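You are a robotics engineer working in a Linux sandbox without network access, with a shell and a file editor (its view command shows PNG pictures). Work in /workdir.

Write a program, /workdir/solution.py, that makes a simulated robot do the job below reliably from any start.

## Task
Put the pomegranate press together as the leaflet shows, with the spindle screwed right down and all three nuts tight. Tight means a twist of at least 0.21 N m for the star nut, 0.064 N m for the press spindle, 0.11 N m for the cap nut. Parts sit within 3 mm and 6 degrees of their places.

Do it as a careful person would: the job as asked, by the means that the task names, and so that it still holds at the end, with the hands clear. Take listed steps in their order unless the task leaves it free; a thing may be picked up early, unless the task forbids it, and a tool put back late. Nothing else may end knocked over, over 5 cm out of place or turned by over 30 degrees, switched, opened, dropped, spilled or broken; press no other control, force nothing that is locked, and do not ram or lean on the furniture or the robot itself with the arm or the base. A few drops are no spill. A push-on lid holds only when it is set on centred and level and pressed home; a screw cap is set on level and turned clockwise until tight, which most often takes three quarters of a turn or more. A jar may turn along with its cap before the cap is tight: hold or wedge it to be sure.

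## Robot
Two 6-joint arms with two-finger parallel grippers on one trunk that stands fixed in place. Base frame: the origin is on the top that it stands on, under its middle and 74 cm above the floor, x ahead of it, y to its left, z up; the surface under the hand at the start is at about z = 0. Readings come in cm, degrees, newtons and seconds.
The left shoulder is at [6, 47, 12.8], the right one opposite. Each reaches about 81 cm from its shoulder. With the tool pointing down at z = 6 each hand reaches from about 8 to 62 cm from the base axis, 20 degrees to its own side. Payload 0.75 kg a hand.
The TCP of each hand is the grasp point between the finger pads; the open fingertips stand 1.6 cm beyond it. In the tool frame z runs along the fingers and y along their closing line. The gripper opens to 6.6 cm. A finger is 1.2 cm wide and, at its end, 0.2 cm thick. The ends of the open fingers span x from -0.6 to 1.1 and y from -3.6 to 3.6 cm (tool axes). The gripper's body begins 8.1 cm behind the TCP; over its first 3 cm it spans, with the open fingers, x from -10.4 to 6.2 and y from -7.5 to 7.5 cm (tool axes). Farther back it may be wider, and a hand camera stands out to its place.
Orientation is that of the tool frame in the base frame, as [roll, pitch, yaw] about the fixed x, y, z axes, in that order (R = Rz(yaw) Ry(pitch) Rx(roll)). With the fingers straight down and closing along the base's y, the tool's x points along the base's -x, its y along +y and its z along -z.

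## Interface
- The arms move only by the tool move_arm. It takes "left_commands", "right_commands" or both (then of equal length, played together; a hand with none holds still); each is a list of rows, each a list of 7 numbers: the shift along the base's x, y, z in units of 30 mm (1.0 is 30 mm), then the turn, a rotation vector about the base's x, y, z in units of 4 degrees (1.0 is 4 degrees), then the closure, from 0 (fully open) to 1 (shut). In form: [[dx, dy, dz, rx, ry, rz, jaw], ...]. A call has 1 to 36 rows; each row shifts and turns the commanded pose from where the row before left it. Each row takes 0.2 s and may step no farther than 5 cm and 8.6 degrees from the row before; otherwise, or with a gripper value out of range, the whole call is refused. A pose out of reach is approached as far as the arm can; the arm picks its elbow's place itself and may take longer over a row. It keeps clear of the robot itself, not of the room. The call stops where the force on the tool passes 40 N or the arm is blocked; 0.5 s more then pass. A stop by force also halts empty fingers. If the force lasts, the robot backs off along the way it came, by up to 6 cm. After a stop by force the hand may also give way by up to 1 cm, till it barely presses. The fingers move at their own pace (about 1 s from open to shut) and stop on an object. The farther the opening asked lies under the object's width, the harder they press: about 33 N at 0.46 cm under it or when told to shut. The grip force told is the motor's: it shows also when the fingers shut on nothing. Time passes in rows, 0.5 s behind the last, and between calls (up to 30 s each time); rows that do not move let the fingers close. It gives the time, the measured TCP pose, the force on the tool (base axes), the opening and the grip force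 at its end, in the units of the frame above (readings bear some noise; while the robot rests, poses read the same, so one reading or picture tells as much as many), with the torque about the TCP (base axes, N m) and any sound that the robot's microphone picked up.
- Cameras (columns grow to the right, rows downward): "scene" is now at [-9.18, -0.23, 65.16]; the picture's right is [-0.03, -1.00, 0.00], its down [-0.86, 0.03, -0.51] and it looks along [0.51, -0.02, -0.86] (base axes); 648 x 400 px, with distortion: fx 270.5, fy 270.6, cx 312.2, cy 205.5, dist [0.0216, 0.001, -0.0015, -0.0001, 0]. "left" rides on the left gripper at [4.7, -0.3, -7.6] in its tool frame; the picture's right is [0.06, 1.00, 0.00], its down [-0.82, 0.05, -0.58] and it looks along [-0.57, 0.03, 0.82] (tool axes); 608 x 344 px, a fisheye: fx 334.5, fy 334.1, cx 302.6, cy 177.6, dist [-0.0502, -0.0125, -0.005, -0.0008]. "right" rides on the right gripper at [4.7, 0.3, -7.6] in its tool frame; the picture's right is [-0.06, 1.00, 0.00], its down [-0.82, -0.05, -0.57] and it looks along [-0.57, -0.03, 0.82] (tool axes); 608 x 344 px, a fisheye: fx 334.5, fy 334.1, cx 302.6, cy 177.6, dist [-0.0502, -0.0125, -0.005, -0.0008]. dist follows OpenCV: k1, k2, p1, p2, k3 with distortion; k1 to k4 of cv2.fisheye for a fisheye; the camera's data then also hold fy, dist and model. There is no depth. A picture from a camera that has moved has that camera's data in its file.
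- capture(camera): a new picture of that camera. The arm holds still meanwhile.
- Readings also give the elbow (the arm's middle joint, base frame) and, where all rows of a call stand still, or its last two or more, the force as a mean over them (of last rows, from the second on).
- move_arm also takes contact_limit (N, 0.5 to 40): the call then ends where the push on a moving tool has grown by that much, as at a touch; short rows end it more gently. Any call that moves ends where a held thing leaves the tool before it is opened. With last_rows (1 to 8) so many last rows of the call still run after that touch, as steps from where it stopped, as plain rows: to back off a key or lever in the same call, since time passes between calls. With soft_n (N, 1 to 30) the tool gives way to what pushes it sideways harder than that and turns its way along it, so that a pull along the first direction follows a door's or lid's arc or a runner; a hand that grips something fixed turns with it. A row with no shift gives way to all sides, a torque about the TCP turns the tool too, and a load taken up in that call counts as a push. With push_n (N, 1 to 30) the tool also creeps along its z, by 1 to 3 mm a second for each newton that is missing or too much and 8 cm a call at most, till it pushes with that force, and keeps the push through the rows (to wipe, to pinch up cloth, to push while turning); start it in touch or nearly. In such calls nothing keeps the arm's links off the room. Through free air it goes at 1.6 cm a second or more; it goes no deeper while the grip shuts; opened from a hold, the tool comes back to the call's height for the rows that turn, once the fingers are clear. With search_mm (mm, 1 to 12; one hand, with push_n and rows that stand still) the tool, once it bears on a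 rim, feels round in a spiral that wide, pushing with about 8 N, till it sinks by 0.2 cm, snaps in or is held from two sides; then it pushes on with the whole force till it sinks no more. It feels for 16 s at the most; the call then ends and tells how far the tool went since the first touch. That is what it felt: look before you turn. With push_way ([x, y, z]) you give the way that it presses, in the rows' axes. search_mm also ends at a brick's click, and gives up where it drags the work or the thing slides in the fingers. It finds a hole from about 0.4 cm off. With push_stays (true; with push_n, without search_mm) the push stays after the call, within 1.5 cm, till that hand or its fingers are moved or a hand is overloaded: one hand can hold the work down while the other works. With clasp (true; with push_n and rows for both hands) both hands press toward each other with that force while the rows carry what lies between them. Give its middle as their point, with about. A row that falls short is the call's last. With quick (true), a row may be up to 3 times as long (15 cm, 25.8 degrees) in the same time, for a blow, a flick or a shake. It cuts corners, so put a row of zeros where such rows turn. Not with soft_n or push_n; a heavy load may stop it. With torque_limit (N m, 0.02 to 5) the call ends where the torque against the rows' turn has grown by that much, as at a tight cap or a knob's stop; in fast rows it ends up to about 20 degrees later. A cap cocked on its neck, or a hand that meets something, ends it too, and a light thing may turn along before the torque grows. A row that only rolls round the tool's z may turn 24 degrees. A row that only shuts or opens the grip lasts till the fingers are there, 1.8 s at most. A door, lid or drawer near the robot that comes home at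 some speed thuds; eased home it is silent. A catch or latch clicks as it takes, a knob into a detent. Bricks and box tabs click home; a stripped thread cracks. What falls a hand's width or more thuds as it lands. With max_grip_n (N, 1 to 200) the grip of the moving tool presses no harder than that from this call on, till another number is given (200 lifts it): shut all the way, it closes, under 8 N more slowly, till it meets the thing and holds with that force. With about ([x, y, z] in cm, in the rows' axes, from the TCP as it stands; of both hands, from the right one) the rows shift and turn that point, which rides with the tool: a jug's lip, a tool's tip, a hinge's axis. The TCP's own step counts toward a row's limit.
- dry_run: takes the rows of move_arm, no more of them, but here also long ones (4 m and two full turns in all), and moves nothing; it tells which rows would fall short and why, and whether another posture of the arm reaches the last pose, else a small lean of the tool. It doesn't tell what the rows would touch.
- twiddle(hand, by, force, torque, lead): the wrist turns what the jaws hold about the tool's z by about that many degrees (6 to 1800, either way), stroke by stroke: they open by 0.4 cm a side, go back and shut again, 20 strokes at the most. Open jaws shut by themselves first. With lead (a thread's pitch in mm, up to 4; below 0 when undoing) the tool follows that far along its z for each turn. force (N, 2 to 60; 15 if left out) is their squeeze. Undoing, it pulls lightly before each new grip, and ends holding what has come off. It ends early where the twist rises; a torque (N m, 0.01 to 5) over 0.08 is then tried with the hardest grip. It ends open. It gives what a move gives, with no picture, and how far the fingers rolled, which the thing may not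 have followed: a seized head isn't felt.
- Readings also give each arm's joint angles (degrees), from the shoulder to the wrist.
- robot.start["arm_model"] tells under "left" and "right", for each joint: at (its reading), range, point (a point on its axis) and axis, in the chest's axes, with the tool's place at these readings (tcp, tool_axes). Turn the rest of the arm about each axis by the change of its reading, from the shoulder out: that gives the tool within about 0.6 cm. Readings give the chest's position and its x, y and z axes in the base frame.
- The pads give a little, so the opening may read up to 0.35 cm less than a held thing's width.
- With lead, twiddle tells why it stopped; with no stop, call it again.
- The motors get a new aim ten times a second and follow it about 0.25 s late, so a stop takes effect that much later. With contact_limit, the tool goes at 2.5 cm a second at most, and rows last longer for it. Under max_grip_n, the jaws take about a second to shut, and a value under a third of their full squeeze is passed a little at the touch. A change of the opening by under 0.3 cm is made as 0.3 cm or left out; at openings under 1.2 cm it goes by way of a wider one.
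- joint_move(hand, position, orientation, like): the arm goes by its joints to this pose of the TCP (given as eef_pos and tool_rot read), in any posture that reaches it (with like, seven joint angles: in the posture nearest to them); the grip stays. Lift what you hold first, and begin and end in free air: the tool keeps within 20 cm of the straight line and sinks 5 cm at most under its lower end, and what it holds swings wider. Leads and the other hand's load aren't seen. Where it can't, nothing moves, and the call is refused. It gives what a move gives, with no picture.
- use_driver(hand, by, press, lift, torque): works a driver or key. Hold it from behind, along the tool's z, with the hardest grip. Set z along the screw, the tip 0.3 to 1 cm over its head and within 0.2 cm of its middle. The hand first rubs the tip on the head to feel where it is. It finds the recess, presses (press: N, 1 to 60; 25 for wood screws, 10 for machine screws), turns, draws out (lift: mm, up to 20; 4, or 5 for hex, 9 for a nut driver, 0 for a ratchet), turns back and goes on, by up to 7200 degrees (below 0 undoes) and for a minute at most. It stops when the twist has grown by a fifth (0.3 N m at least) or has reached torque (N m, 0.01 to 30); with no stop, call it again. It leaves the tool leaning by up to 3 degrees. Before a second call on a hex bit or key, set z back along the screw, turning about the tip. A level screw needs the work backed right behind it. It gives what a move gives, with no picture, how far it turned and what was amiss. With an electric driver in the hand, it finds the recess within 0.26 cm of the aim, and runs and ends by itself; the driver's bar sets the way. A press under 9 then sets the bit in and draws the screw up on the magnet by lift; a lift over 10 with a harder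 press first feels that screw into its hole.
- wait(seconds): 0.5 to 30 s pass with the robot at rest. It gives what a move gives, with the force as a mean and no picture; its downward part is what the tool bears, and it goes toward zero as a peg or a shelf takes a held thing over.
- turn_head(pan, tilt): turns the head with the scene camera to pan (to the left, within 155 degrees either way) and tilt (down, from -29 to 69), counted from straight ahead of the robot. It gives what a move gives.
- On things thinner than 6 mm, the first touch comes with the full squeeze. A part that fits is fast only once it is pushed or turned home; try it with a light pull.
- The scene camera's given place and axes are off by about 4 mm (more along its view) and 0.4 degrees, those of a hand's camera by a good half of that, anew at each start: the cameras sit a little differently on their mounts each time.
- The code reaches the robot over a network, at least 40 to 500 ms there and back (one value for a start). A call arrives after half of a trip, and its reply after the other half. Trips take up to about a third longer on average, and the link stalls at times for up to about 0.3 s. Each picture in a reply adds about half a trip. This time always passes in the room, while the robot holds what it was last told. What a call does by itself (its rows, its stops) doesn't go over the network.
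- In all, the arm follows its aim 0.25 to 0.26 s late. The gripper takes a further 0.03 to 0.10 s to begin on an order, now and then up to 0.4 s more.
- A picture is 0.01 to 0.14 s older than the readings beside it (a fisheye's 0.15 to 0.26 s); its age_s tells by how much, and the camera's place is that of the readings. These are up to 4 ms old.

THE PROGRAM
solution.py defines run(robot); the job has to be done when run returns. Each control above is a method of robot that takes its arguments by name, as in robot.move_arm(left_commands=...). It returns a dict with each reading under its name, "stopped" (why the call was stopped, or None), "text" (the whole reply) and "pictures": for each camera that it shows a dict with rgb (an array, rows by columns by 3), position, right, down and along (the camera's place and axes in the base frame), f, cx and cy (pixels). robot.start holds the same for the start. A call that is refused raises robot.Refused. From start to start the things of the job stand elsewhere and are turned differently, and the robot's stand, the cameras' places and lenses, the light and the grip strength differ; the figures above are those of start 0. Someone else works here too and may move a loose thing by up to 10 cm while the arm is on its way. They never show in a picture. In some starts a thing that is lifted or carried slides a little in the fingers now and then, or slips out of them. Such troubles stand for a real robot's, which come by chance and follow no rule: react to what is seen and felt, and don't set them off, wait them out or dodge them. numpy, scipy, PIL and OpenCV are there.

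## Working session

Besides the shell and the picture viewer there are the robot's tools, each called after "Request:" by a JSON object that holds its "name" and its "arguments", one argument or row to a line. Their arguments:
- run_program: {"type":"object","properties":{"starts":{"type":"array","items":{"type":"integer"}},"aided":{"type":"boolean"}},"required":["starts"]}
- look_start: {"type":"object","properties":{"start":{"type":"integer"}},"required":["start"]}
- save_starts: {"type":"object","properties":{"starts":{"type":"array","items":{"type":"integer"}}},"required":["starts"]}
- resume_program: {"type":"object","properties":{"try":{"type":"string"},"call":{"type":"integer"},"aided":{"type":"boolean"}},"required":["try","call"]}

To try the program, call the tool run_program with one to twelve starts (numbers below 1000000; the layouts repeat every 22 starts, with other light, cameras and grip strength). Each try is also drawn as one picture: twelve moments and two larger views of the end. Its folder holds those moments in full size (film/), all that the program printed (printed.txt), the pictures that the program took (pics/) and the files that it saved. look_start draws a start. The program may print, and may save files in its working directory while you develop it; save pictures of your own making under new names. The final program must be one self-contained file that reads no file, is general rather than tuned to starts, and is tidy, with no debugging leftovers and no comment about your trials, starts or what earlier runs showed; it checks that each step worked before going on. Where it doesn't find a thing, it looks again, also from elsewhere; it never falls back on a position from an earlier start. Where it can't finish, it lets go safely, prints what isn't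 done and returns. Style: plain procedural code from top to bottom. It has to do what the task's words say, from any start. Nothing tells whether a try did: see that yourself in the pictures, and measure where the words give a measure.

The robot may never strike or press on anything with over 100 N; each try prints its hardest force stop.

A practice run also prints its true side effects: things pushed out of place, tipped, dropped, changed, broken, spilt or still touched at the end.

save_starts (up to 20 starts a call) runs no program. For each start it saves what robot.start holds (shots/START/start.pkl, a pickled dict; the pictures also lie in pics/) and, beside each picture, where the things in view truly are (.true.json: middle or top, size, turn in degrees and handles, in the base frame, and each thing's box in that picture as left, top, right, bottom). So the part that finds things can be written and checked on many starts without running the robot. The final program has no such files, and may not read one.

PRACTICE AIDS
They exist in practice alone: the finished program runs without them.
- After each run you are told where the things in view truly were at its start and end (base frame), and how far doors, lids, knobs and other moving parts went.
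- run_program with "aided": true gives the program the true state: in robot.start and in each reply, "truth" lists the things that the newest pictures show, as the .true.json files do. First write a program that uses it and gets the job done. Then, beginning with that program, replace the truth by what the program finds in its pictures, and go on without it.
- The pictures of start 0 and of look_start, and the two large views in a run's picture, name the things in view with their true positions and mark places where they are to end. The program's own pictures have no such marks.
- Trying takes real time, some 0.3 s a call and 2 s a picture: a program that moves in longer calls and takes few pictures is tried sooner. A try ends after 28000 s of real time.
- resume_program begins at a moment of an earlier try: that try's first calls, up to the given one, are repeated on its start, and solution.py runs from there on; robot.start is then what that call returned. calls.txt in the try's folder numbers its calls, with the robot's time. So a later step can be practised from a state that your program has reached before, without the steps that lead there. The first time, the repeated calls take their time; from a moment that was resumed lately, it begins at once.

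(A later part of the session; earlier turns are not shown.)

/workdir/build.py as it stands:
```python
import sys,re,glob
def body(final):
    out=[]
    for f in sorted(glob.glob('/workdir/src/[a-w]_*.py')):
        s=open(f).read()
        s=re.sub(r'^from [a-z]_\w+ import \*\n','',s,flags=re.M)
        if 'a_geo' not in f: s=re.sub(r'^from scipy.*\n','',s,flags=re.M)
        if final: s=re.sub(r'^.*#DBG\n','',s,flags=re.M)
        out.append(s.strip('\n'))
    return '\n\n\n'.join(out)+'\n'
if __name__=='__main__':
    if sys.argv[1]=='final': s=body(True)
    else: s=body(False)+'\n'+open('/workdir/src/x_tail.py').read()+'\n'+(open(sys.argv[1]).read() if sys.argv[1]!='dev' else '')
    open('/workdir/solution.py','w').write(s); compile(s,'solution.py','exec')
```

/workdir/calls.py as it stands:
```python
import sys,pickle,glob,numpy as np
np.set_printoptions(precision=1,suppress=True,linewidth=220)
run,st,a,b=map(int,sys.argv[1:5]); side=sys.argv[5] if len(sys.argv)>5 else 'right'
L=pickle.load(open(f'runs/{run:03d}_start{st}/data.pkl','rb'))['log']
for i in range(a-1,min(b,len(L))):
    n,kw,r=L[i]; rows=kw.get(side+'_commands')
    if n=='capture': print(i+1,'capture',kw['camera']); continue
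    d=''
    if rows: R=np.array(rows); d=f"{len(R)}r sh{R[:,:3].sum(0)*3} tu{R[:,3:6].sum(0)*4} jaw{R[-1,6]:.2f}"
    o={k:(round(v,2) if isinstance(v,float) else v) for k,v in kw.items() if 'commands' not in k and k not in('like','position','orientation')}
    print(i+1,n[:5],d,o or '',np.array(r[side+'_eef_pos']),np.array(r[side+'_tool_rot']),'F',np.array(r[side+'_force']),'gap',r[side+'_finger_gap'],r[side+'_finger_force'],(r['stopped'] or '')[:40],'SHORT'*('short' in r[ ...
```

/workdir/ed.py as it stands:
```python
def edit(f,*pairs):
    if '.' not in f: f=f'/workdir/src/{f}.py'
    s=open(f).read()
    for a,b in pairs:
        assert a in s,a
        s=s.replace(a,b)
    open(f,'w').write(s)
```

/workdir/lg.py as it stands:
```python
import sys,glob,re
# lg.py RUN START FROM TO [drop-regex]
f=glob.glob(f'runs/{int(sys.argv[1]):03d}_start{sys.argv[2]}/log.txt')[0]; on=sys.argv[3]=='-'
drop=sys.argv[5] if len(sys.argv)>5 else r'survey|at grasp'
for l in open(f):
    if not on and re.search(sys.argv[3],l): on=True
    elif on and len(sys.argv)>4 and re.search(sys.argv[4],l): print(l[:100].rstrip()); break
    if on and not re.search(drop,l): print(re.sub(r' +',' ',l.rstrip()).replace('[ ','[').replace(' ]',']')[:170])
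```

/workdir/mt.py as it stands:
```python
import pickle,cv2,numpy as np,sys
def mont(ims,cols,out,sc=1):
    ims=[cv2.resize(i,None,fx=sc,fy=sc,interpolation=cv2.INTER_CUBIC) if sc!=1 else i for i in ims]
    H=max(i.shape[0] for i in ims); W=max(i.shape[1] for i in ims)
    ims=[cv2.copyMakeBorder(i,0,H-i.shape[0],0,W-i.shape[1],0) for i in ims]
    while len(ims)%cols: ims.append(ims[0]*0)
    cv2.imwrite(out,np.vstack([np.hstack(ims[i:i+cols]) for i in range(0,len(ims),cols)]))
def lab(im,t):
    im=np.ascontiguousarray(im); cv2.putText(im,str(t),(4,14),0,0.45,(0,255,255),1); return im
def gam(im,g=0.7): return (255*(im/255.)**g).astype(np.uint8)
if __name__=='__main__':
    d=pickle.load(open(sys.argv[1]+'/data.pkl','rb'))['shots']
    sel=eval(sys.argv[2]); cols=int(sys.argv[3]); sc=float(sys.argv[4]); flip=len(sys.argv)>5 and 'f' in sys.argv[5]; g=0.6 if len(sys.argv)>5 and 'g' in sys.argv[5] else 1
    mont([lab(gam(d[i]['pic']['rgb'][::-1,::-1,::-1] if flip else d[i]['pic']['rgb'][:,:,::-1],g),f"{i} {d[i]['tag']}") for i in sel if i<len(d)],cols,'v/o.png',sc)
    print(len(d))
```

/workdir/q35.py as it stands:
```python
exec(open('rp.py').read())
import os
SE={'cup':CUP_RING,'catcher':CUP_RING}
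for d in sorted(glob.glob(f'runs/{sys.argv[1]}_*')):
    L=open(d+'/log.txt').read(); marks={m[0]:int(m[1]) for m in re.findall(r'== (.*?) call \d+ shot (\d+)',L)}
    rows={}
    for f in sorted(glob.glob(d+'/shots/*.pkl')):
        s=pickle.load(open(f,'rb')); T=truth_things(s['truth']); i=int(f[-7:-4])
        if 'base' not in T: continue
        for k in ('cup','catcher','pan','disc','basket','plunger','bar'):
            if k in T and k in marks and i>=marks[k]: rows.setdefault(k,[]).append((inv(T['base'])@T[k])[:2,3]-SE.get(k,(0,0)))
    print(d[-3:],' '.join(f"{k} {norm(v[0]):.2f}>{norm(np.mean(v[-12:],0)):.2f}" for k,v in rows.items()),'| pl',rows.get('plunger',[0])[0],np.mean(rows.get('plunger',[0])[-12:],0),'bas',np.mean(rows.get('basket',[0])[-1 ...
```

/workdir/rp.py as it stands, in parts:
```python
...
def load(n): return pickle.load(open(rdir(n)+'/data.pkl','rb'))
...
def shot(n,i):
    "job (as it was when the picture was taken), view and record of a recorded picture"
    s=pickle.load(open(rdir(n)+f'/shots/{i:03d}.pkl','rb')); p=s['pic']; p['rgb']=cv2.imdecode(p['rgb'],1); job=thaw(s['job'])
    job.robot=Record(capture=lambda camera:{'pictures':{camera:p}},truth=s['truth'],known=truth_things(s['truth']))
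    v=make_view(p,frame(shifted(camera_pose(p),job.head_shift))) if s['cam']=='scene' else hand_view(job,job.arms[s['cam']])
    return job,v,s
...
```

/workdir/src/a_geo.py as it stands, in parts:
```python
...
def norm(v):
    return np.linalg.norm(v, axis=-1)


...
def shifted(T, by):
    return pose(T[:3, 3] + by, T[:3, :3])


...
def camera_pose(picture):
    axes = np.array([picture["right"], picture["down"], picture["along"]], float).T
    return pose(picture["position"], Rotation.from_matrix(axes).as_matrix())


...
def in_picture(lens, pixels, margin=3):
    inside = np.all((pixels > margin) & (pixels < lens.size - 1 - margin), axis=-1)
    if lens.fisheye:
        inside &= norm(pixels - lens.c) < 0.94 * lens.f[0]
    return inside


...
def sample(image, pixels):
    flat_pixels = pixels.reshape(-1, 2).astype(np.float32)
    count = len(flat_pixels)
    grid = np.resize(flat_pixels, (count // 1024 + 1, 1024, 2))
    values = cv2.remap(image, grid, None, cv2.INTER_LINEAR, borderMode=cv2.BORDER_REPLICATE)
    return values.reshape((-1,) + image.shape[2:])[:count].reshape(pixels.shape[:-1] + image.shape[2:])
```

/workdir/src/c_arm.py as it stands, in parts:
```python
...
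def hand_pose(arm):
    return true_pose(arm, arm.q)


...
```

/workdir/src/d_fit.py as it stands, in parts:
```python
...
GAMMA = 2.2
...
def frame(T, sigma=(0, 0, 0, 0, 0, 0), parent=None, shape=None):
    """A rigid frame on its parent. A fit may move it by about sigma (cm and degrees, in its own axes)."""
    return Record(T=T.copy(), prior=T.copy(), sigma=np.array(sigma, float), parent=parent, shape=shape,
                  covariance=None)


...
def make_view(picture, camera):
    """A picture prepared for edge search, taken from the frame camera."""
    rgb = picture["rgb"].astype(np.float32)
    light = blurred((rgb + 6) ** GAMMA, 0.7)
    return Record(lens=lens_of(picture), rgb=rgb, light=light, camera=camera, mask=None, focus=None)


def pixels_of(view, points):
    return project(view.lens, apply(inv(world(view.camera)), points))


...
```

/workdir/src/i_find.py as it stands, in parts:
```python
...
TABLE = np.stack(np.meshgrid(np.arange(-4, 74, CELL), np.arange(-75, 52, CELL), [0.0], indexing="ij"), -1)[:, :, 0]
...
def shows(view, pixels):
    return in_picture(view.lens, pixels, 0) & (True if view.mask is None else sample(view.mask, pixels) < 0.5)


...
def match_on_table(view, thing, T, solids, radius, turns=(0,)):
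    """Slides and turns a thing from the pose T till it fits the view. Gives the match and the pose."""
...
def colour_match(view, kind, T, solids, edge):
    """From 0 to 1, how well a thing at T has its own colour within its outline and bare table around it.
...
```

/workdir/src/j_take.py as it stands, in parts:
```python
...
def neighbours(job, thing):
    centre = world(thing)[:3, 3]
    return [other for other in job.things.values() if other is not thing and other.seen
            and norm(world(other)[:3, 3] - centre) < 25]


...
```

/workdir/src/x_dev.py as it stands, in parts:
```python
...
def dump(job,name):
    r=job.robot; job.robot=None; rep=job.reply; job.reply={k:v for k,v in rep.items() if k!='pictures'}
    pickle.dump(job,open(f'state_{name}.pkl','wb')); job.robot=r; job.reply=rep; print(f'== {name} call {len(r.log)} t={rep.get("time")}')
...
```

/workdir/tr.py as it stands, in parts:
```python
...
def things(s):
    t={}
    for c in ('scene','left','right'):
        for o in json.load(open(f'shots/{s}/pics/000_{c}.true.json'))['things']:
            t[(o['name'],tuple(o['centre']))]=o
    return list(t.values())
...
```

```bash
cd /workdir && cat > q62.py <<'EOF'
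from rp import *
import os
def stats(p):
    v=make_view(p,frame(camera_pose(p)))
    r,g,b=np.moveaxis(np.log(v.light)/GAMMA,-1,0); raw=np.stack([g,r-g,g-b],-1)
    P=TABLE[::2,::2].reshape(-1,3); P=P[(P[:,1]>-55)*(P[:,0]<64)]
    px=pixels_of(v,P); px=px[shows(v,px)]; some=sample(raw,px)
    H,e1,e2=np.histogram2d(some[:,1],some[:,2],bins=(np.arange(-.3,.7,.02),np.arange(-.2,.9,.02))); H=cv2.GaussianBlur(H,(0,0),1.5); a,b=np.unravel_index(H.argmax(),H.shape)
    k=(abs(some[:,1]-e1[a]-.01)<.04)&(abs(some[:,2]-e2[b]-.01)<.05); m=some[k]
    G=v.rgb.mean(-1); hp=G-cv2.GaussianBlur(G,(0,0),1.0); noise=1.48*np.median(abs(sample(hp,np.round(px[k]))))
    g1=np.hypot(*np.gradient(cv2.GaussianBlur(G,(0,0),.7))); g2=np.hypot(*np.gradient(cv2.GaussianBlur(G,(0,0),2.)))
    return np.r_[np.median(m,0),k.mean(),noise,np.percentile(g1,99.5)/np.percentile(g2,99.5),(v.rgb.max(-1)>252).mean()]
R={}
for s in sorted(map(int,os.listdir('shots'))):
    st=pickle.load(open(f'shots/{s}/start.pkl','rb'))
    for c,p in st['pictures'].items(): R[s,c]=stats(p)
pickle.dump(R,open('v/camstats.pkl','wb'))
for c in ('scene','right','left'):
    K=[k for k in R if k[1]==c]; A=np.array([R[k] for k in K]); print(c,len(K),np.median(A,0),A.std(0))
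    for j,n in enumerate('bright red yellow frac noise sharp sat'.split()):
        o=np.argsort(A[:,j]); print('  ',n,[(K[i][0],round(A[i,j],2)) for i in o[:4]],[(K[i][0],round(A[i,j],2)) for i in o[-4:]])
EOF
python q62.py
```

```text
scene 180 [4.9  0.23 0.36 0.56 3.58 2.2  0.  ] [0.09 0.03 0.03 0.03 0.64 0.13 0.  ]
   bright [(595, 4.7), (544, 4.71), (559, 4.71), (519, 4.73)] [(511, 5.08), (555, 5.09), (590, 5.11), (638, 5.13)]
   red [(532, 0.11), (551, 0.16), (622, 0.17), (560, 0.17)] [(536, 0.29), (531, 0.29), (620, 0.29), (30, 0.3)]
   yellow [(555, 0.27), (579, 0.28), (577, 0.28), (627, 0.29)] [(571, 0.41), (586, 0.42), (527, 0.43), (570, 0.43)]
   frac [(550, 0.47), (12, 0.49), (592, 0.49), (632, 0.5)] [(621, 0.62), (4, 0.62), (619, 0.63), (577, 0.64)]
   noise [(606, 2.31), (523, 2.39), (566, 2.47), (512, 2.6)] [(593, 5.08), (21, 5.12), (538, 5.32), (592, 5.48)]
   sharp [(510, 1.94), (561, 1.95), (585, 1.96), (535, 1.96)] [(529, 2.45), (24, 2.48), (630, 2.5), (595, 2.64)]
   sat [(9, 0.0), (13, 0.0), (8, 0.0), (31, 0.0)] [(585, 0.0), (525, 0.01), (33, 0.01), (612, 0.01)]
right 180 [4.99 0.22 0.37 0.44 1.74 1.8  0.  ] [0.12 0.03 0.03 0.04 0.33 0.13 0.02]
   bright [(591, 4.64), (23, 4.74), (548, 4.74), (552, 4.77)] [(11, 5.26), (26, 5.26), (594, 5.27), (564, 5.28)]
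   red [(400, -0.03), (36, 0.16), (549, 0.16), (585, 0.16)] [(569, 0.3), (505, 0.3), (558, 0.3), (526, 0.31)]
   yellow [(400, 0.22), (517, 0.27), (577, 0.29), (14, 0.29)] [(562, 0.43), (505, 0.43), (586, 0.44), (558, 0.45)]
   frac [(564, 0.27), (35, 0.36), (511, 0.36), (500, 0.37)] [(24, 0.53), (612, 0.53), (604, 0.53), (508, 0.54)]
   noise [(588, 1.08), (612, 1.14), (546, 1.15), (32, 1.18)] [(18, 2.57), (506, 2.73), (12, 2.75), (520, 2.76)]
   sharp [(567, 1.54), (6, 1.56), (600, 1.56), (1, 1.57)] [(520, 2.04), (620, 2.06), (508, 2.13), (560, 2.16)]
   sat [(6, 0.0), (7, 0.0), (10, 0.0), (8, 0.0)] [(5, 0.07), (2, 0.09), (26, 0.11), (564, 0.22)]
left 180 [4.88 0.23 0.36 0.47 1.39 1.87 0.  ] [0.13 0.03 0.04 0.06 0.32 0.14 0.03]
   bright [(502, 4.45), (539, 4.61), (527, 4.63), (613, 4.65)] [(550, 5.17), (3, 5.18), (400, 5.19), (38, 5.22)]
   red [(605, 0.08), (614, 0.11), (622, 0.13), (633, 0.14)] [(623, 0.29), (543, 0.29), (523, 0.3), (613, 0.31)]
   yellow [(605, 0.26), (579, 0.27), (513, 0.28), (517, 0.28)] [(28, 0.42), (502, 0.43), (31, 0.45), (634, 0.45)]
   frac [(552, 0.34), (522, 0.35), (618, 0.35), (38, 0.36)] [(557, 0.59), (579, 0.6), (601, 0.61), (542, 0.63)]
   noise [(31, 0.76), (623, 0.87), (23, 0.91), (578, 0.91)] [(9, 2.1), (546, 2.12), (39, 2.18), (513, 2.24)]
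   sharp [(607, 1.56), (544, 1.58), (537, 1.58), (524, 1.59)] [(627, 2.12), (561, 2.13), (514, 2.13), (546, 2.2)]
   sat [(0, 0.0), (7, 0.0), (8, 0.0), (28, 0.0)] [(550, 0.11), (553, 0.12), (1, 0.14), (38, 0.19)]
```

```bash
cd /workdir && cat > p46.py <<'EOF'
from ed import edit
edit('i_find',
('''def tints(view):
    """Brightness, redness and yellowness of each pixel, as logarithms and against those of the wooden table."""
    if not hasattr(view, "tints"):
        r, g, b = np.moveaxis(np.log(view.light) / GAMMA, -1, 0)
        raw = np.stack([g, r - g, g - b], -1)
        pixels = pixels_of(view, TABLE[::3, ::3])
        some = sample(raw, pixels[in_picture(view.lens, pixels)])
        wood = some[np.all(np.abs(some - (4.9, 0.23, 0.35)) < (0.7, 0.11, 0.14), axis=1)]
        wood = wood[wood[:, 0] > np.median(wood[:, 0]) - 0.25] if len(wood) else np.array([(4.9, 0.23, 0.35)])
''','''def raw_tints(view):
    """Brightness, redness and yellowness as logarithms: of each pixel, and of points all over the table's plane."""
    r, g, b = np.moveaxis(np.log(view.light) / GAMMA, -1, 0)
    raw, pixels = np.stack([g, r - g, g - b], -1), pixels_of(view, TABLE[::3, ::3])
    return raw, sample(raw, pixels[in_picture(view.lens, pixels)])


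def wood_tints(picture):
    """How a camera shows the wooden table: the commonest tints in a picture that takes in much of it."""
    _, some = raw_tints(make_view(picture, frame(camera_pose(picture))))
    alike = np.abs(some[::23, None, 1:] - some[:, 1:]).max(-1) < 0.04
    return np.median(some[alike[np.argmax(alike.sum(1))]], 0)


def tints(view):
    """The tints of each pixel against those of the table."""
    if not hasattr(view, "tints"):
        raw, some = raw_tints(view)
        wood = some[np.all(np.abs(some - view.wood) < (0.7, 0.11, 0.14), axis=1)]
        wood = wood[wood[:, 0] > np.median(wood[:, 0]) - 0.25] if len(wood) else view.wood[None]
'''),
('''    return make_view(picture, frame(shifted(camera_pose(picture), job.head_shift)))''',
'''    return make_view(picture, frame(shifted(camera_pose(picture), job.head_shift)), job.wood["scene"])'''))
edit('d_fit',
('''def make_view(picture, camera):
    """A picture prepared for edge search, taken from the frame camera."""''','''def make_view(picture, camera, wood=None):
    """A picture prepared for edge search, taken from the frame camera, which shows the table in the tints wood."""'''),
('''camera=camera, mask=None''','''camera=camera, wood=wood, mask=None'''))
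edit('h_look',('''frame(hand_pose(arm) @ arm.mount))
    view.mask''','''frame(hand_pose(arm) @ arm.mount), job.wood[arm.side])
    view.mask'''))
edit('m_run',
('''edge=0.0, wall=66.0)''','''edge=0.0, wall=66.0,
                  wood={camera: wood_tints(picture) for camera, picture in robot.start["pictures"].items()})'''))
edit('x_tail',("vars(job).setdefault('wall',68.)","vars(job).setdefault('wall',68.); vars(job).setdefault('wood',{c:np.array([4.9,.23,.35]) for c in('scene','left','right')})"))
EOF
PYTHONPATH=/workdir python p46.py; sed -i 's/v=make_view(p,frame(shifted(camera_pose(p),job.head_shift))) if/v=make_view(p,frame(shifted(camera_pose(p),job.head_shift)),job.wood["scene"]) if/' rp.py; grep -n "make_view" t4.py; cat > q63.py <<'EOF'
from rp import *
R=pickle.load(open('v/camstats.pkl','rb')); D=[]; t=time.time()
for (s,c),r in R.items():
    w=wood_tints(pickle.load(open(f'shots/{s}/start.pkl','rb'))['pictures'][c]); D.append(w-r[:3])
    if abs(D[-1][1:]).max()>.025 or abs(D[-1][0])>.2: print(s,c,w,r[:3])
print(np.abs(D).max(0),(time.time()-t)/len(D))
job,v,s=shot((47,400),15); v.wood=wood_tints(pickle.load(open(f'shots/400/start.pkl','rb'))['pictures']['right']); th=job.things['cup']
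m,T=match_on_table(v,th,th.T,neighbours(job,th),2.8); print(m,colour_match(v,'cup',T,neighbours(job,th),job.edge))
EOF
python q63.py; cat t4.py | head -40
```

```text
18:def views(k): return [make_view(s['pic'],frame(camera_pose(s['pic']))) for s in data(k)['shots']]
2 left [5.33 0.03 0.1 ] [5.13 0.15 0.29]
14 left [5.01 0.23 0.36] [5.08 0.22 0.33]
24 left [5.05 0.12 0.12] [4.82 0.25 0.32]
400 left [5.14 0.25 0.37] [5.19 0.24 0.33]
530 left [5.25 0.08 0.13] [5.07 0.2  0.33]
574 left [5.01 0.12 0.17] [4.71 0.25 0.37]
596 left [4.14 0.24 0.33] [4.81 0.25 0.33]
631 right [3.38 0.18 0.28] [4.96 0.23 0.39]
[1.57 0.12 0.2 ] 0.1531707388383371
0.4073300403025096 0.8374561862644646
from rp import *
import rp,tr,time,sys

def data(k): return load((18 if k<11 else 19,44+k))
def truth_all(k):
    d=data(k); objs={}
    for o in tr.things(k)+[o for s in d['shots'] for o in s['truth']]: objs[(o['name'],tuple(np.round(np.array(o['centre'])/1.5)))]=o
    L=[]
    for o in objs.values():
        if not any(o['name']==p['name'] and norm(np.array(o['centre'])-p['centre'])<1 for p in L): L.append(o)
    T=truth_things(L)
    a,b=T['tube 1'],T['tube 2']
    if (b-a)[:3,3]@a[:3,0]<0: a=b
    T['rack']=flat(*a[:2,3],0,yaw_of(a))@pose((10.5,0,0))
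    for o in L:
        if o['name']=='press spindle': T['spindle']=pose(o['centre'])
    return T
def views(k): return [make_view(s['pic'],frame(camera_pose(s['pic']))) for s in data(k)['shots']]
def offline(k,i=0):
    d=pickle.load(open(f'shots/{k}/start.pkl','rb')); v=views(k)[i]
    job=new_job(Record(start=d)); last=data(k)['log'][-2][2]
    for h,a in job.arms.items(): a.q=inverse(h,read_pose(last,h)); a.hand.T=hand_pose(a)
    survey(job,v); return job,v
if __name__=='__main__':
  t0=time.time(); ims=[]
  for k in eval(sys.argv[1]):
    job,v=offline(k,int(sys.argv[2]) if len(sys.argv)>2 else 0); T=truth_all(k); sh=(T['base']-job.things['base'].T)[:2,3]; E=[]; bad=[]
    for n,th in job.things.items():
        tru=[X for m,X in T.items() if m.split()[0]==th.kind]
        if not th.seen: bad.append(n+' unseen'); continue
        if n=='leaflet': bad.append(as_six(th.T)[[0,1,5]].round().astype(int).tolist())
        if n=='cap' and not tru: bad.append('cap?')
        if not tru or th.kind=='washer': continue
        mid=middle_of(th.shape,th.T) if th.kind=='spindle' else th.T[:3,3]
        e,X=min(((norm(mid[:2]+sh-X[:2,3]),X) for X in tru),key=lambda a:a[0]); E.append(e)
        if e>1.5 or (th.kind in('base','pan','rack','bar') and abs(wrap(yaw_of(th.T)-yaw_of(X),180 if th.kind=='bar' else 360))>6): bad.append(f'{n} {e:.1f} at {mid[:2].round()}')
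    print(k,'err',np.percentile(E,[50,85]),bad,len(job.clutter),round(job.edge),{k:round(float(v),2) for k,v in job.scores.items() if v<.27})
    im=over(v,[t for t in job.things.values() if t.seen],sc=1.4,tag=k)
    for x,y,r,top in job.clutter: cv2.circle(im,tuple((pixels_of(v,np.array([x,y,0.]))*1.4).astype(int)),2,(255,255,0) if top<5 else (255,0,0) if top<10 else (0,0,255),-1)
    cv2.imwrite(f'v/det{k}.png',im)
```

```bash
cd /workdir && cat > p47.py <<'EOF'
from ed import edit
edit('i_find',
('''the commonest tints in a picture that takes in much of it."""''','''the commonest tints of about that kind in a picture of it."""'''),
('''    alike = np.abs(some[::23, None, 1:] - some[:, 1:]).max(-1) < 0.04
    return np.median(some[alike[np.argmax(alike.sum(1))]], 0)
''','''    alike = np.all(np.abs(some[::23, None] - some) < (0.3, 0.05, 0.06), axis=-1)
    likely = np.exp(-0.5 * norm((some[::23] - (4.9, 0.23, 0.36)) / (0.6, 0.2, 0.18)) ** 2)
    return np.median(some[alike[np.argmax(alike.sum(1) * likely)]], 0)
'''))
EOF
PYTHONPATH=/workdir python p47.py; sed -i "s/make_view(s\['pic'\],frame(camera_pose(s\['pic'\])))/make_view(s['pic'],frame(camera_pose(s['pic'])),np.array([4.9,.23,.35]))/" t4.py; cat > q63.py <<'EOF'
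from rp import *
R=pickle.load(open('v/camstats.pkl','rb')); D=[]; t=time.time(); rng=np.random.default_rng(0); bad=0
for (s,c),r in R.items():
    p=pickle.load(open(f'shots/{s}/start.pkl','rb'))['pictures'][c]
    w=wood_tints(p); D.append(w-r[:3])
    if abs(D[-1][1:]).max()>.04 or abs(D[-1][0])>.25: print(s,c,w,r[:3])
    a,b=rng.uniform(-.22,.22),rng.uniform(-.15,.15); p['rgb']=np.clip(p['rgb']*np.exp([a,0,-b]),0,255); w=wood_tints(p); d=w-r[:3]-(0,a,b)
    if abs(d[1:]).max()>.06 or abs(d[0])>.4: print('  cast',s,c,round(a,2),round(b,2),w,r[:3])
print(np.abs(D).max(0),(time.time()-t)/len(D))
EOF
python q63.py
```

```text
  cast 15 left 0.21 0.14 [5.2  0.29 0.31] [4.91 0.21 0.4 ]
  cast 26 right 0.16 -0.13 [5.29 0.27 0.24] [5.26 0.23 0.36]
  cast 505 right 0.21 0.14 [4.87 0.32 0.25] [4.82 0.3  0.43]
  cast 508 left 0.08 0.1 [5.2  0.25 0.27] [4.93 0.29 0.37]
  cast 543 left 0.17 0.14 [5.27 0.28 0.3 ] [4.93 0.29 0.4 ]
  cast 594 right 0.22 -0.15 [5.27 0.29 0.17] [5.27 0.2  0.3 ]
  cast 623 left 0.08 0.09 [5.15 0.24 0.27] [4.7  0.29 0.42]
[0.15 0.01 0.04] 0.17500234400784528
```

```bash
cd /workdir && python lg.py 047 402 '== cup' '== catcher' | grep -v -E "^ *(down|held)" | cut -c1-170 | head -50; for s in 406 409 405 401; do echo "--- $s"; grep -E "^Trouble|^  \? |!!" runs/047_start$s/log.txt | cut -c1-200; done
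```

```text
== cup call 66 shot 20 t=172.0
 grasp 2.36
 look 0.61 0.82 [-0.14 -0.16 -0.1] 0
 look 0.52 0.85 [0.05 -0.04 -0.02] 0
 look 0.49 0.84 [-0.02 -0.01 -0.02] 0
Trouble: the fingers did not close on the catcher.
 ? call 77 shot 23 t 197.3 est [63.79 -46.09 -0.13] [([64.5, -45.2, 0.0], 0)]
 grasp 2.36
 look 0.6 0.86 [0. 0.07 -0.03] 0
 look 0.47 0.89 [0.02 -0.03 0.03] 0
 look 0.43 0.86 [0. 0.01 -0.01] 0
Trouble: the fingers did not close on the catcher.
 ? call 92 shot 27 t 237.4 est [63.82 -46.04 -0.14] [([64.5, -45.2, 0.0], 0)]
 grasp 2.36
 look 0.51 0.86 [-0.03 0.08 -0.01] 0
 look 0.58 0.92 [0.11 -0. -0.1] 0
 look 0.5 0.76 [-0.03 -0.05 0.13] 0
Trouble: the fingers did not close on the catcher.
 ? call 108 shot 31 t 279.5 est [63.87 -46.01 -0.12] [([64.5, -45.1, 0.0], 0)]
 grasp 2.36
 look 0.44 0.95 [-0.03 -0.02 -0.01] 0
 look 0.45 0.97 [0.05 0.04 -0.02] 0
 look 0.42 0.9 [-0.01 -0.02 -0.] 0
Trouble: the fingers did not close on the catcher.
 ? call 120 shot 35 t 313.9 est [63.88 -46.01 -0.15] [([64.5, -45.1, 0.0], 0)]
 grasp 2.14
 look 0.02 0.01 [4.14 -1.05 0.] 0
Trouble: the catcher is not where it was seen.
 ? call 126 shot 37 t 339.9 est [63.88 -46.01 -0.15] [([69.2, -37.1, 0.0], 0)]
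 sweep ['catcher'] {'catcher': 0.34}
 grasp 1.67
 look 0.5 0.67 [0.12 0.12 -0.06] 0
 look 0.4 0.19 [0.05 0.04 0.03] 0
 look 0.42 0.12 [-0. 0.01 -0.01] 0
 gap 5.15 12.4
 line up 0.44 [0.21 -0.02 0.59 -3.81 -150.61 0.92]
 est-true (mid) [-0.03 0.06 0.01] tilt 0.8 1.0 yaw
 est-true (mid) [-0.04 0.06 0.1] tilt 0.4 0.0 yaw
 centred [-0.04 0.01 -0.22 -0. 0.43 0.25] [-0.01 0.08]
 seated 0.60@0.10 0.48@0.11 0.09@0.75 [0.03 -0.06] | true [-0. -8.5 3.7] tilt 0 yaw -56 base [35.5 -20. -90.]
== catcher call 170 shot 48 t=455.2
--- 406
  !! 125 move_arm stopped in row 7 (left hand): the held thing left the tool; the commanded pose is now the measured one []
Trouble: the pan slipped out of the fingers.
  ? call 125 shot 37 t 326.6 est [42.8  18.72  0.  ] [([45.0, 17.2, 0.0], 0)]
  !! 218 move_arm stopped in row 29 (left hand): the held thing left the tool; the commanded pose is now the measured one []
Trouble: the disc slipped out of the fingers.
  ? call 218 shot 59 t 579.4 est [13.04  4.48  0.  ] [([21.0, 20.0, 0.0], 0)]
Trouble: the washer 2 is not where it was seen.
  ? call 489 shot 114 t 1259.4 est [ 46.93 -50.4    1.65] [([43.7, -49.6, 1.6], 0), ([46.4, -49.9, 1.6], 0)]
Trouble: the washer 2 is not where it was seen.
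  ? call 499 shot 118 t 1284.0 est [ 43.23 -50.18   1.63] [([21.5, -1.9, 17.6], 0), ([43.7, -49.6, 1.6], 0)]
  !! 525 move_arm stopped in row 1 (right hand): the force on the tool passed its limit at 41 N (the readings are from after the stop); the commanded pose is now the measured one []
Trouble: the washer 2 does not sit in the fingers as it should.
  ? call 531 shot 128 t 1375.1 est [ 27.05 -14.83  20.07] [([21.5, -1.9, 17.6], 0), ([43.7, -49.6, 1.6], 0)]
Trouble: the washer 2 is not where it was seen.
  ? call 547 shot 131 t 1424.6 est [ 33.62 -22.39   0.  ] [([21.5, -1.9, 17.6], 0), ([43.7, -49.6, 1.6], 0)]
--- 409
Trouble: the cup is not where it was seen.
  ? call 60 shot 16 t 170.5 est [ 19.61 -27.75  -0.  ] [([11.1, -26.0, 0.0], 0)]
Trouble: the basket is not where it was seen.
  ? call 268 shot 68 t 632.3 est [13.55 12.7   0.01] [([12.3, 12.9, 0.0], 0)]
Trouble: the basket is not to be found.
  ? call 351 shot 98 t 937.0 est [13.55 12.7   0.01] [([12.3, 12.9, 0.0], 0)]
Trouble: there is no room to take the spindle.
  ? call 858 shot 180 t 1968.9 est [ 58.83 -36.13   1.3 ] [([57.0, -40.1, 1.3], 90)]
--- 405
Trouble: the pan is not where it was seen.
  ? call 102 shot 29 t 248.8 est [35.71 10.78  0.03] [([34.2, 19.5, 0.0], 0)]
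Trouble: the washer 1 does not sit in the fingers as it should.
  ? call 435 shot 105 t 1022.0 est [36.39 -7.05 20.76] [([37.1, -7.0, 20.8], 5), ([48.1, -51.5, 1.6], 0)]
Trouble: the washer 2 does not sit in the fingers as it should.
  ? call 504 shot 122 t 1185.2 est [ 34.45 -20.67  20.85] [([37.0, -7.1, 17.6], 0), ([35.3, -20.6, 21.0], 2)]
--- 401
Trouble: the washer 2 is not where it was seen.
  ? call 409 shot 103 t 954.4 est [ 53.58 -43.38   1.65] [([54.2, -42.6, 1.6], 0), ([54.3, -42.6, 1.6], 0)]
```

```bash
cd /workdir && for s in 401 402 403 404 405 406 407 408 409 410 416; do echo $s $(grep -c drift runs/047_start$s/log.txt) $(grep tighten runs/047_start$s/log.txt | awk '{printf "%s ",$2}') $(grep -c stroke runs/047_start$s/log.txt); done; grep -h drift runs/047_start4*/log.txt | head -14; python q35.py 047
```

```text
401 0 0.35 0.33 0.17 0.23 32
402 0 0.32 0.33 0.19 0.22 32
403 4 0.34 0.33 0.16 0.23 32
404 1 0.07 0.35 0.33 0.26 0.23 32
405 1 0.32 0.31 0.17 0.19 32
406 4 0.33 0.31 0.17 0.22 32
407 1 0.33 0.36 0.22 0.24 32
408 2 0.33 0.36 0.3 0.25 32
409 9 0.32 0.35 0.21 0.24 32
410 4 0.32 0.34 0.19 0.22 33
416 1 0.34 0.34 0.22 0.26 32
   drift [-0.13  0.18 -0.37] [-0.06  0.05 -0.14]
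   drift [-0.12  0.12 -0.25] [-0.05  0.06 -0.21]
   drift [-0.04  0.   -0.48] [ 0.01  0.04 -0.24]
   drift [-0.08  0.1  -0.53] [ 0.01  0.06 -0.17]
   drift [ 0.08  0.02 -0.33] [0.08 0.06 0.18]
   drift [-0.09 -0.07 -0.3 ] [-0.01  0.03 -0.11]
   drift [-0.07 -0.1  -0.38] [-0.05 -0.02  0.01]
   drift [ 0.12 -0.13 -0.27] [ 0.07 -0.03  0.  ]
   drift [ 0.17 -0.14 -0.24] [ 0.1  -0.04 -0.2 ]
   drift [ 0.04 -0.08 -0.4 ] [-0.02 -0.04 -0.12]
   drift [-0.06 -0.04 -0.32] [-0.04  0.01 -0.16]
   drift [ 0.14 -0.07 -0.29] [ 0.09  0.   -0.1 ]
   drift [ 0.17 -0.02 -0.25] [ 0.06 -0.06 -0.05]
   drift [-0.26 -0.13 -0.35] [-0.13  0.08 -0.33]
400  | pl 0 0.0 bas 0.0
401 cup 0.15>0.04 catcher 0.18>0.12 pan 0.11>0.10 disc 0.08>0.03 basket 0.07>0.03 plunger 0.07>0.09 bar 0.08>0.09 | pl [-0.04 -0.06] [-0.08  0.04] bas [0.02 0.02]
402 cup 0.10>0.10 catcher 0.10>0.10 pan 0.13>0.16 disc 0.10>0.10 basket 0.22>0.10 plunger 0.00>0.00 bar 0.10>0.10 | pl [0. 0.] [0. 0.] bas [0.1 0. ]
403 cup 0.01>0.07 catcher 0.11>0.07 pan 0.13>0.14 disc 0.11>0.08 basket 0.04>0.11 plunger 0.12>0.10 bar 0.06>0.02 | pl [ 0.06 -0.1 ] [0.02 0.1 ] bas [-0.03  0.1 ]
404 cup 0.13>0.03 catcher 0.13>0.16 pan 0.08>0.09 disc 0.14>0.10 basket 0.17>0.10 plunger 0.17>0.10 bar 0.06>0.16 | pl [-0.14  0.1 ] [0.02 0.1 ] bas [0.02 0.1 ]
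405 cup 0.11>0.11 catcher 0.05>0.20 pan 0.11>0.11 disc 0.08>0.08 basket 0.10>0.11 plunger 0.10>0.03 bar 0.10>0.03 | pl [-0.06 -0.08] [0.01 0.03] bas [-0.08 -0.08]
406 cup 0.11>0.05 catcher 0.12>0.12 pan 0.03>0.13 disc 0.08>0.13 basket 0.13>0.04 plunger 0.04>0.04 bar 0.04>0.13 | pl [ 0.01 -0.04] [ 0.01 -0.04] bas [ 0.01 -0.04]
407 cup 0.04>0.04 catcher 0.04>0.04 pan 0.11>0.11 disc 0.22>0.02 basket 0.12>0.10 plunger 0.02>0.02 bar 0.12>0.12 | pl [-0.02  0.01] [-0.02  0.01] bas [-0.03 -0.09]
408 cup 0.04>0.08 catcher 0.14>0.14 pan 0.02>0.12 disc 0.09>0.15 basket 0.15>0.20 plunger 0.15>0.15 bar 0.06>0.06 | pl [-0.12  0.1 ] [-0.12  0.1 ] bas [-0.07  0.18]
409 cup 0.15>0.04 catcher 0.18>0.13 pan 0.13>0.08 disc 0.13>0.09 basket 0.13>0.02 plunger 0.02>0.02 bar 0.13>0.02 | pl [ 0.   -0.02] [ 0.   -0.02] bas [ 0.   -0.02]
410 cup 0.07>0.10 catcher 0.10>0.09 pan 0.10>0.10 disc 0.10>0.15 basket 0.15>0.15 plunger 0.10>0.15 bar 0.01>0.01 | pl [-0.1  0. ] [-0.11  0.1 ] bas [-0.11  0.1 ]
416 cup 0.11>0.04 catcher 0.11>0.18 pan 0.12>0.12 disc 0.09>0.09 basket 0.06>0.09 plunger 0.06>0.06 bar 0.06>0.09 | pl [-0.06 -0.  ] [0.06 0.  ] bas [ 0.08 -0.04]
```

```bash
cd /workdir && python calls.py 047 402 72 77 right | cut -c1-190; python calls.py 047 402 88 92 right | cut -c1-190 | tail -3; python lg.py 047 406 '== washer 1' '== washer 2' | grep -v -E "^ *(down)" | cut -c1-150 | head -50; python lg.py 047 409 '== disc' '== basket' | grep -v -E "^ *(down|held)" | uniq -c | cut -c1-170 | head -20; python fm.py 47,409 '[68]' 1 1; cat fm.py
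```

```text
72 capture right
73 move_ 8r sh[ 0.1 -0.1 -1.9] tu[ 0.1 -0.2 -0.2] jaw0.00  [ 64.2 -45.5   2.3] [-177.1   -3.9   29.1] F [ 1.5 -0.3  0.3] gap 6.6 0.0  
74 capture right
75 move_ 2r sh[0. 0. 0.] tu[0. 0. 0.] jaw1.00 {'max_grip_n': 12} [ 64.3 -45.5   2.3] [-177.2   -4.1   29.1] F [7.9 0.1 2.4] gap 5.02 11.0  
76 move_ 2r sh[0. 0. 0.] tu[0. 0. 0.] jaw1.00 {'max_grip_n': 12} [ 64.3 -45.5   2.3] [-177.2   -4.1   29.1] F [7.4 0.2 1.3] gap 5.02 11.2  
77 move_ 2r sh[0. 0. 0.] tu[0. 0. 0.] jaw0.00 {'max_grip_n': 200} [ 64.2 -45.5   2.4] [-177.2   -4.    29.1] F [-8.6 -0.3 -1.5] gap 6.6 0.1  
90 move_ 2r sh[0. 0. 0.] tu[0. 0. 0.] jaw1.00 {'max_grip_n': 12} [ 64.4 -45.1   2.4] [-175.2    0.3  -30.9] F [-5.3 -0.1  0.4] gap 5.04 11.8  
91 move_ 2r sh[0. 0. 0.] tu[0. 0. 0.] jaw1.00 {'max_grip_n': 12} [ 64.4 -45.1   2.4] [-175.2    0.3  -30.9] F [-4.4 -0.3 -0.5] gap 5.04 11.8  
92 move_ 2r sh[0. 0. 0.] tu[0. 0. 0.] jaw0.00 {'max_grip_n': 200} [ 64.4 -45.1   2.4] [-175.2    0.3  -30.9] F [-5.7  0.7 -0.7] gap 6.6 0.1  
== washer 1 call 484 shot 113 t=1240.9
 grasp 2.02
 look 0.08 0.0 [-1.28 -0.7 -0.01] 0
Trouble: the washer 2 is not where it was seen.
 ? call 489 shot 114 t 1259.4 est [46.93 -50.4 1.65] [([43.7, -49.6, 1.6], 0), ([46.4, -49.9, 1.6], 0)]
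 grasp 2.01
 look 0.4 0.85 [-1.91 0.08 -0.04] 0
 look 0.34 0.84 [-0.01 0.01 0.] 0
 look 0.38 0.06 [0.06 0.01 -0.01] 0
Trouble: the washer 2 is not where it was seen.
 ? call 499 shot 118 t 1284.0 est [43.23 -50.18 1.63] [([21.5, -1.9, 17.6], 0), ([43.7, -49.6, 1.6], 0)]
 sweep ['washer 2'] {}
 sweep ['washer 2'] {}
 sweep ['washer 2'] {'washer 2': 0.2}
 grasp 0.29
 handover right 0.29 (1.6, array([32.5, -22.5]))
 look 0.28 0.46 [-0.39 0.48 -0.01] 0
 look 0.21 0.53 [0.18 -0.34 -0.] 0
 look 0.17 0.29 [0.14 -0.1 -0.] 0
 !! 525 move_arm stopped in row 1 (right hand): the force on the tool passed its limit at 41 N (the readings are from after the stop); the commanded p
 gap 1.95 23.1
 held 0.14 19 [-0.01 0. -0.63 0. 0. -0.18]
Trouble: the washer 2 does not sit in the fingers as it should.
 ? call 531 shot 128 t 1375.1 est [27.05 -14.83 20.07] [([21.5, -1.9, 17.6], 0), ([43.7, -49.6, 1.6], 0)]
 held 0.16 45 [-0.47 -0.14 0.2 -0.9 -0.07 4.39]
 grasp 2.47
 look 0.19 0.37 [-2.55 0.43 -0.01] 0
Trouble: the washer 2 is not where it was seen.
 ? call 547 shot 131 t 1424.6 est [33.62 -22.39 0.] [([21.5, -1.9, 17.6], 0), ([43.7, -49.6, 1.6], 0)]
 grasp 1.81
 look 0.48 0.92 [-1.03 0.27 -0.04] 0
 look 0.52 0.8 [-0.01 -0.02 -0.05] 0
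 look 0.54 0.5 [0.01 0.01 0.] 0
 gap 1.43 23.1
 held 0.35 14 [-0.02 -0.01 0.01 0.01 -0.02 -0.44]
 line up 0.43 [0.47 -0.01 1.29 -0.69 179.97 -0.01]
 held 0.38 14 [-0.01 -0.01 0.01 0.02 -0.01 -0.38]
 est-true (mid) [0.01 0.01 -0.] tilt 0.1 0.0 yaw
 held 0.35 40 [-0.01 0. 0.01 -0. -0.16 0.05]
 threaded 0.35 [-0.64 -0.64] 1.7 | true [6.87 -0.01 18.4] tilt 1 yaw -49 base [24.1 -8.2 -67.]
 held 0.27 40 [0. 0. 0. 0. 0.02 0.05]
 threaded 0.27 [-0.82 -0.82] 0.6 | true [6.87 -0.01 18.2] tilt 1 yaw -49 base [24.1 -8.2 -67.]
 seated 0.36@-0.04 0.36@0.04 0.22@0.42 [-0.02 -0.06] | true [6.87 -0.01 17.6] tilt 0 yaw -53 base [24.1 -8.2 -67.]
== washer 2 call 578 shot 140 t=1503.0
      1 == disc call 259 shot 65 t=612.9
      1  grasp 2.99
      1  look 0.26 0.54 [0.72 0.31 -0.04] 0
      1  look 0.26 0.33 [0.23 0.03 0.05] 0
      1  look 0.28 0.1 [-0.08 -0.06 0.06] 0
      1 Trouble: the basket is not where it was seen.
      1  ? call 268 shot 68 t 632.3 est [13.55 12.7 0.01] [([12.3, 12.9, 0.0], 0)]
     28  sweep ['basket'] {}
      1 Trouble: the basket is not to be found.
      1  ? call 351 shot 98 t 937.0 est [13.55 12.7 0.01] [([12.3, 12.9, 0.0], 0)]
      1  grasp 2.96
      1  look 0.25 0.36 [0.94 0.29 0.01] 0
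      1  look 0.35 0.35 [-0.09 0.01 0.26] 0
      1  look 0.33 0.23 [0.01 0.01 0.05] 0
      1  gap 0.33 31.9
      1  line up 0.48 [0.32 -0.03 0.47 1.91 179.28 0.49]
      1  est-true (mid) [0.1 -0.02 0.16] tilt 0.2 0.0 yaw
      1  est-true (mid) [0.05 -0.05 0.1] tilt 0.5 1.0 yaw
      1  centred [-0.03 -0.01 -0.23 0.29 -0.02 0.] [0.01 0.01]
      1  seated 0.52@0.11 0.42@0.12 0.21@0.86 [-0.08 0.04] | true [-0.06 0.11 6.65] tilt 0 yaw 71 base [35.5 -10.7 -71.]
import sys,cv2,glob
from mt import mont
a=sys.argv[1].split(',');run=glob.glob(f'runs/{int(a[0]):03d}_start'+(a[1] if len(a)>1 else '*'))[0]; sel=eval(sys.argv[2]); cols=int(sys.argv[3]) if len(sys.argv)>3 else 2; sc=float(sys.argv[4]) if len(sys.argv)>4 else .75
ims=[cv2.imread(f'{run}/fits/{i:03d}.jpg') for i in sel]; ims=[i for i in ims if i is not None]
mont([cv2.resize(i,None,fx=sc,fy=sc,interpolation=cv2.INTER_AREA) for i in ims],cols,'v/o.png')
```

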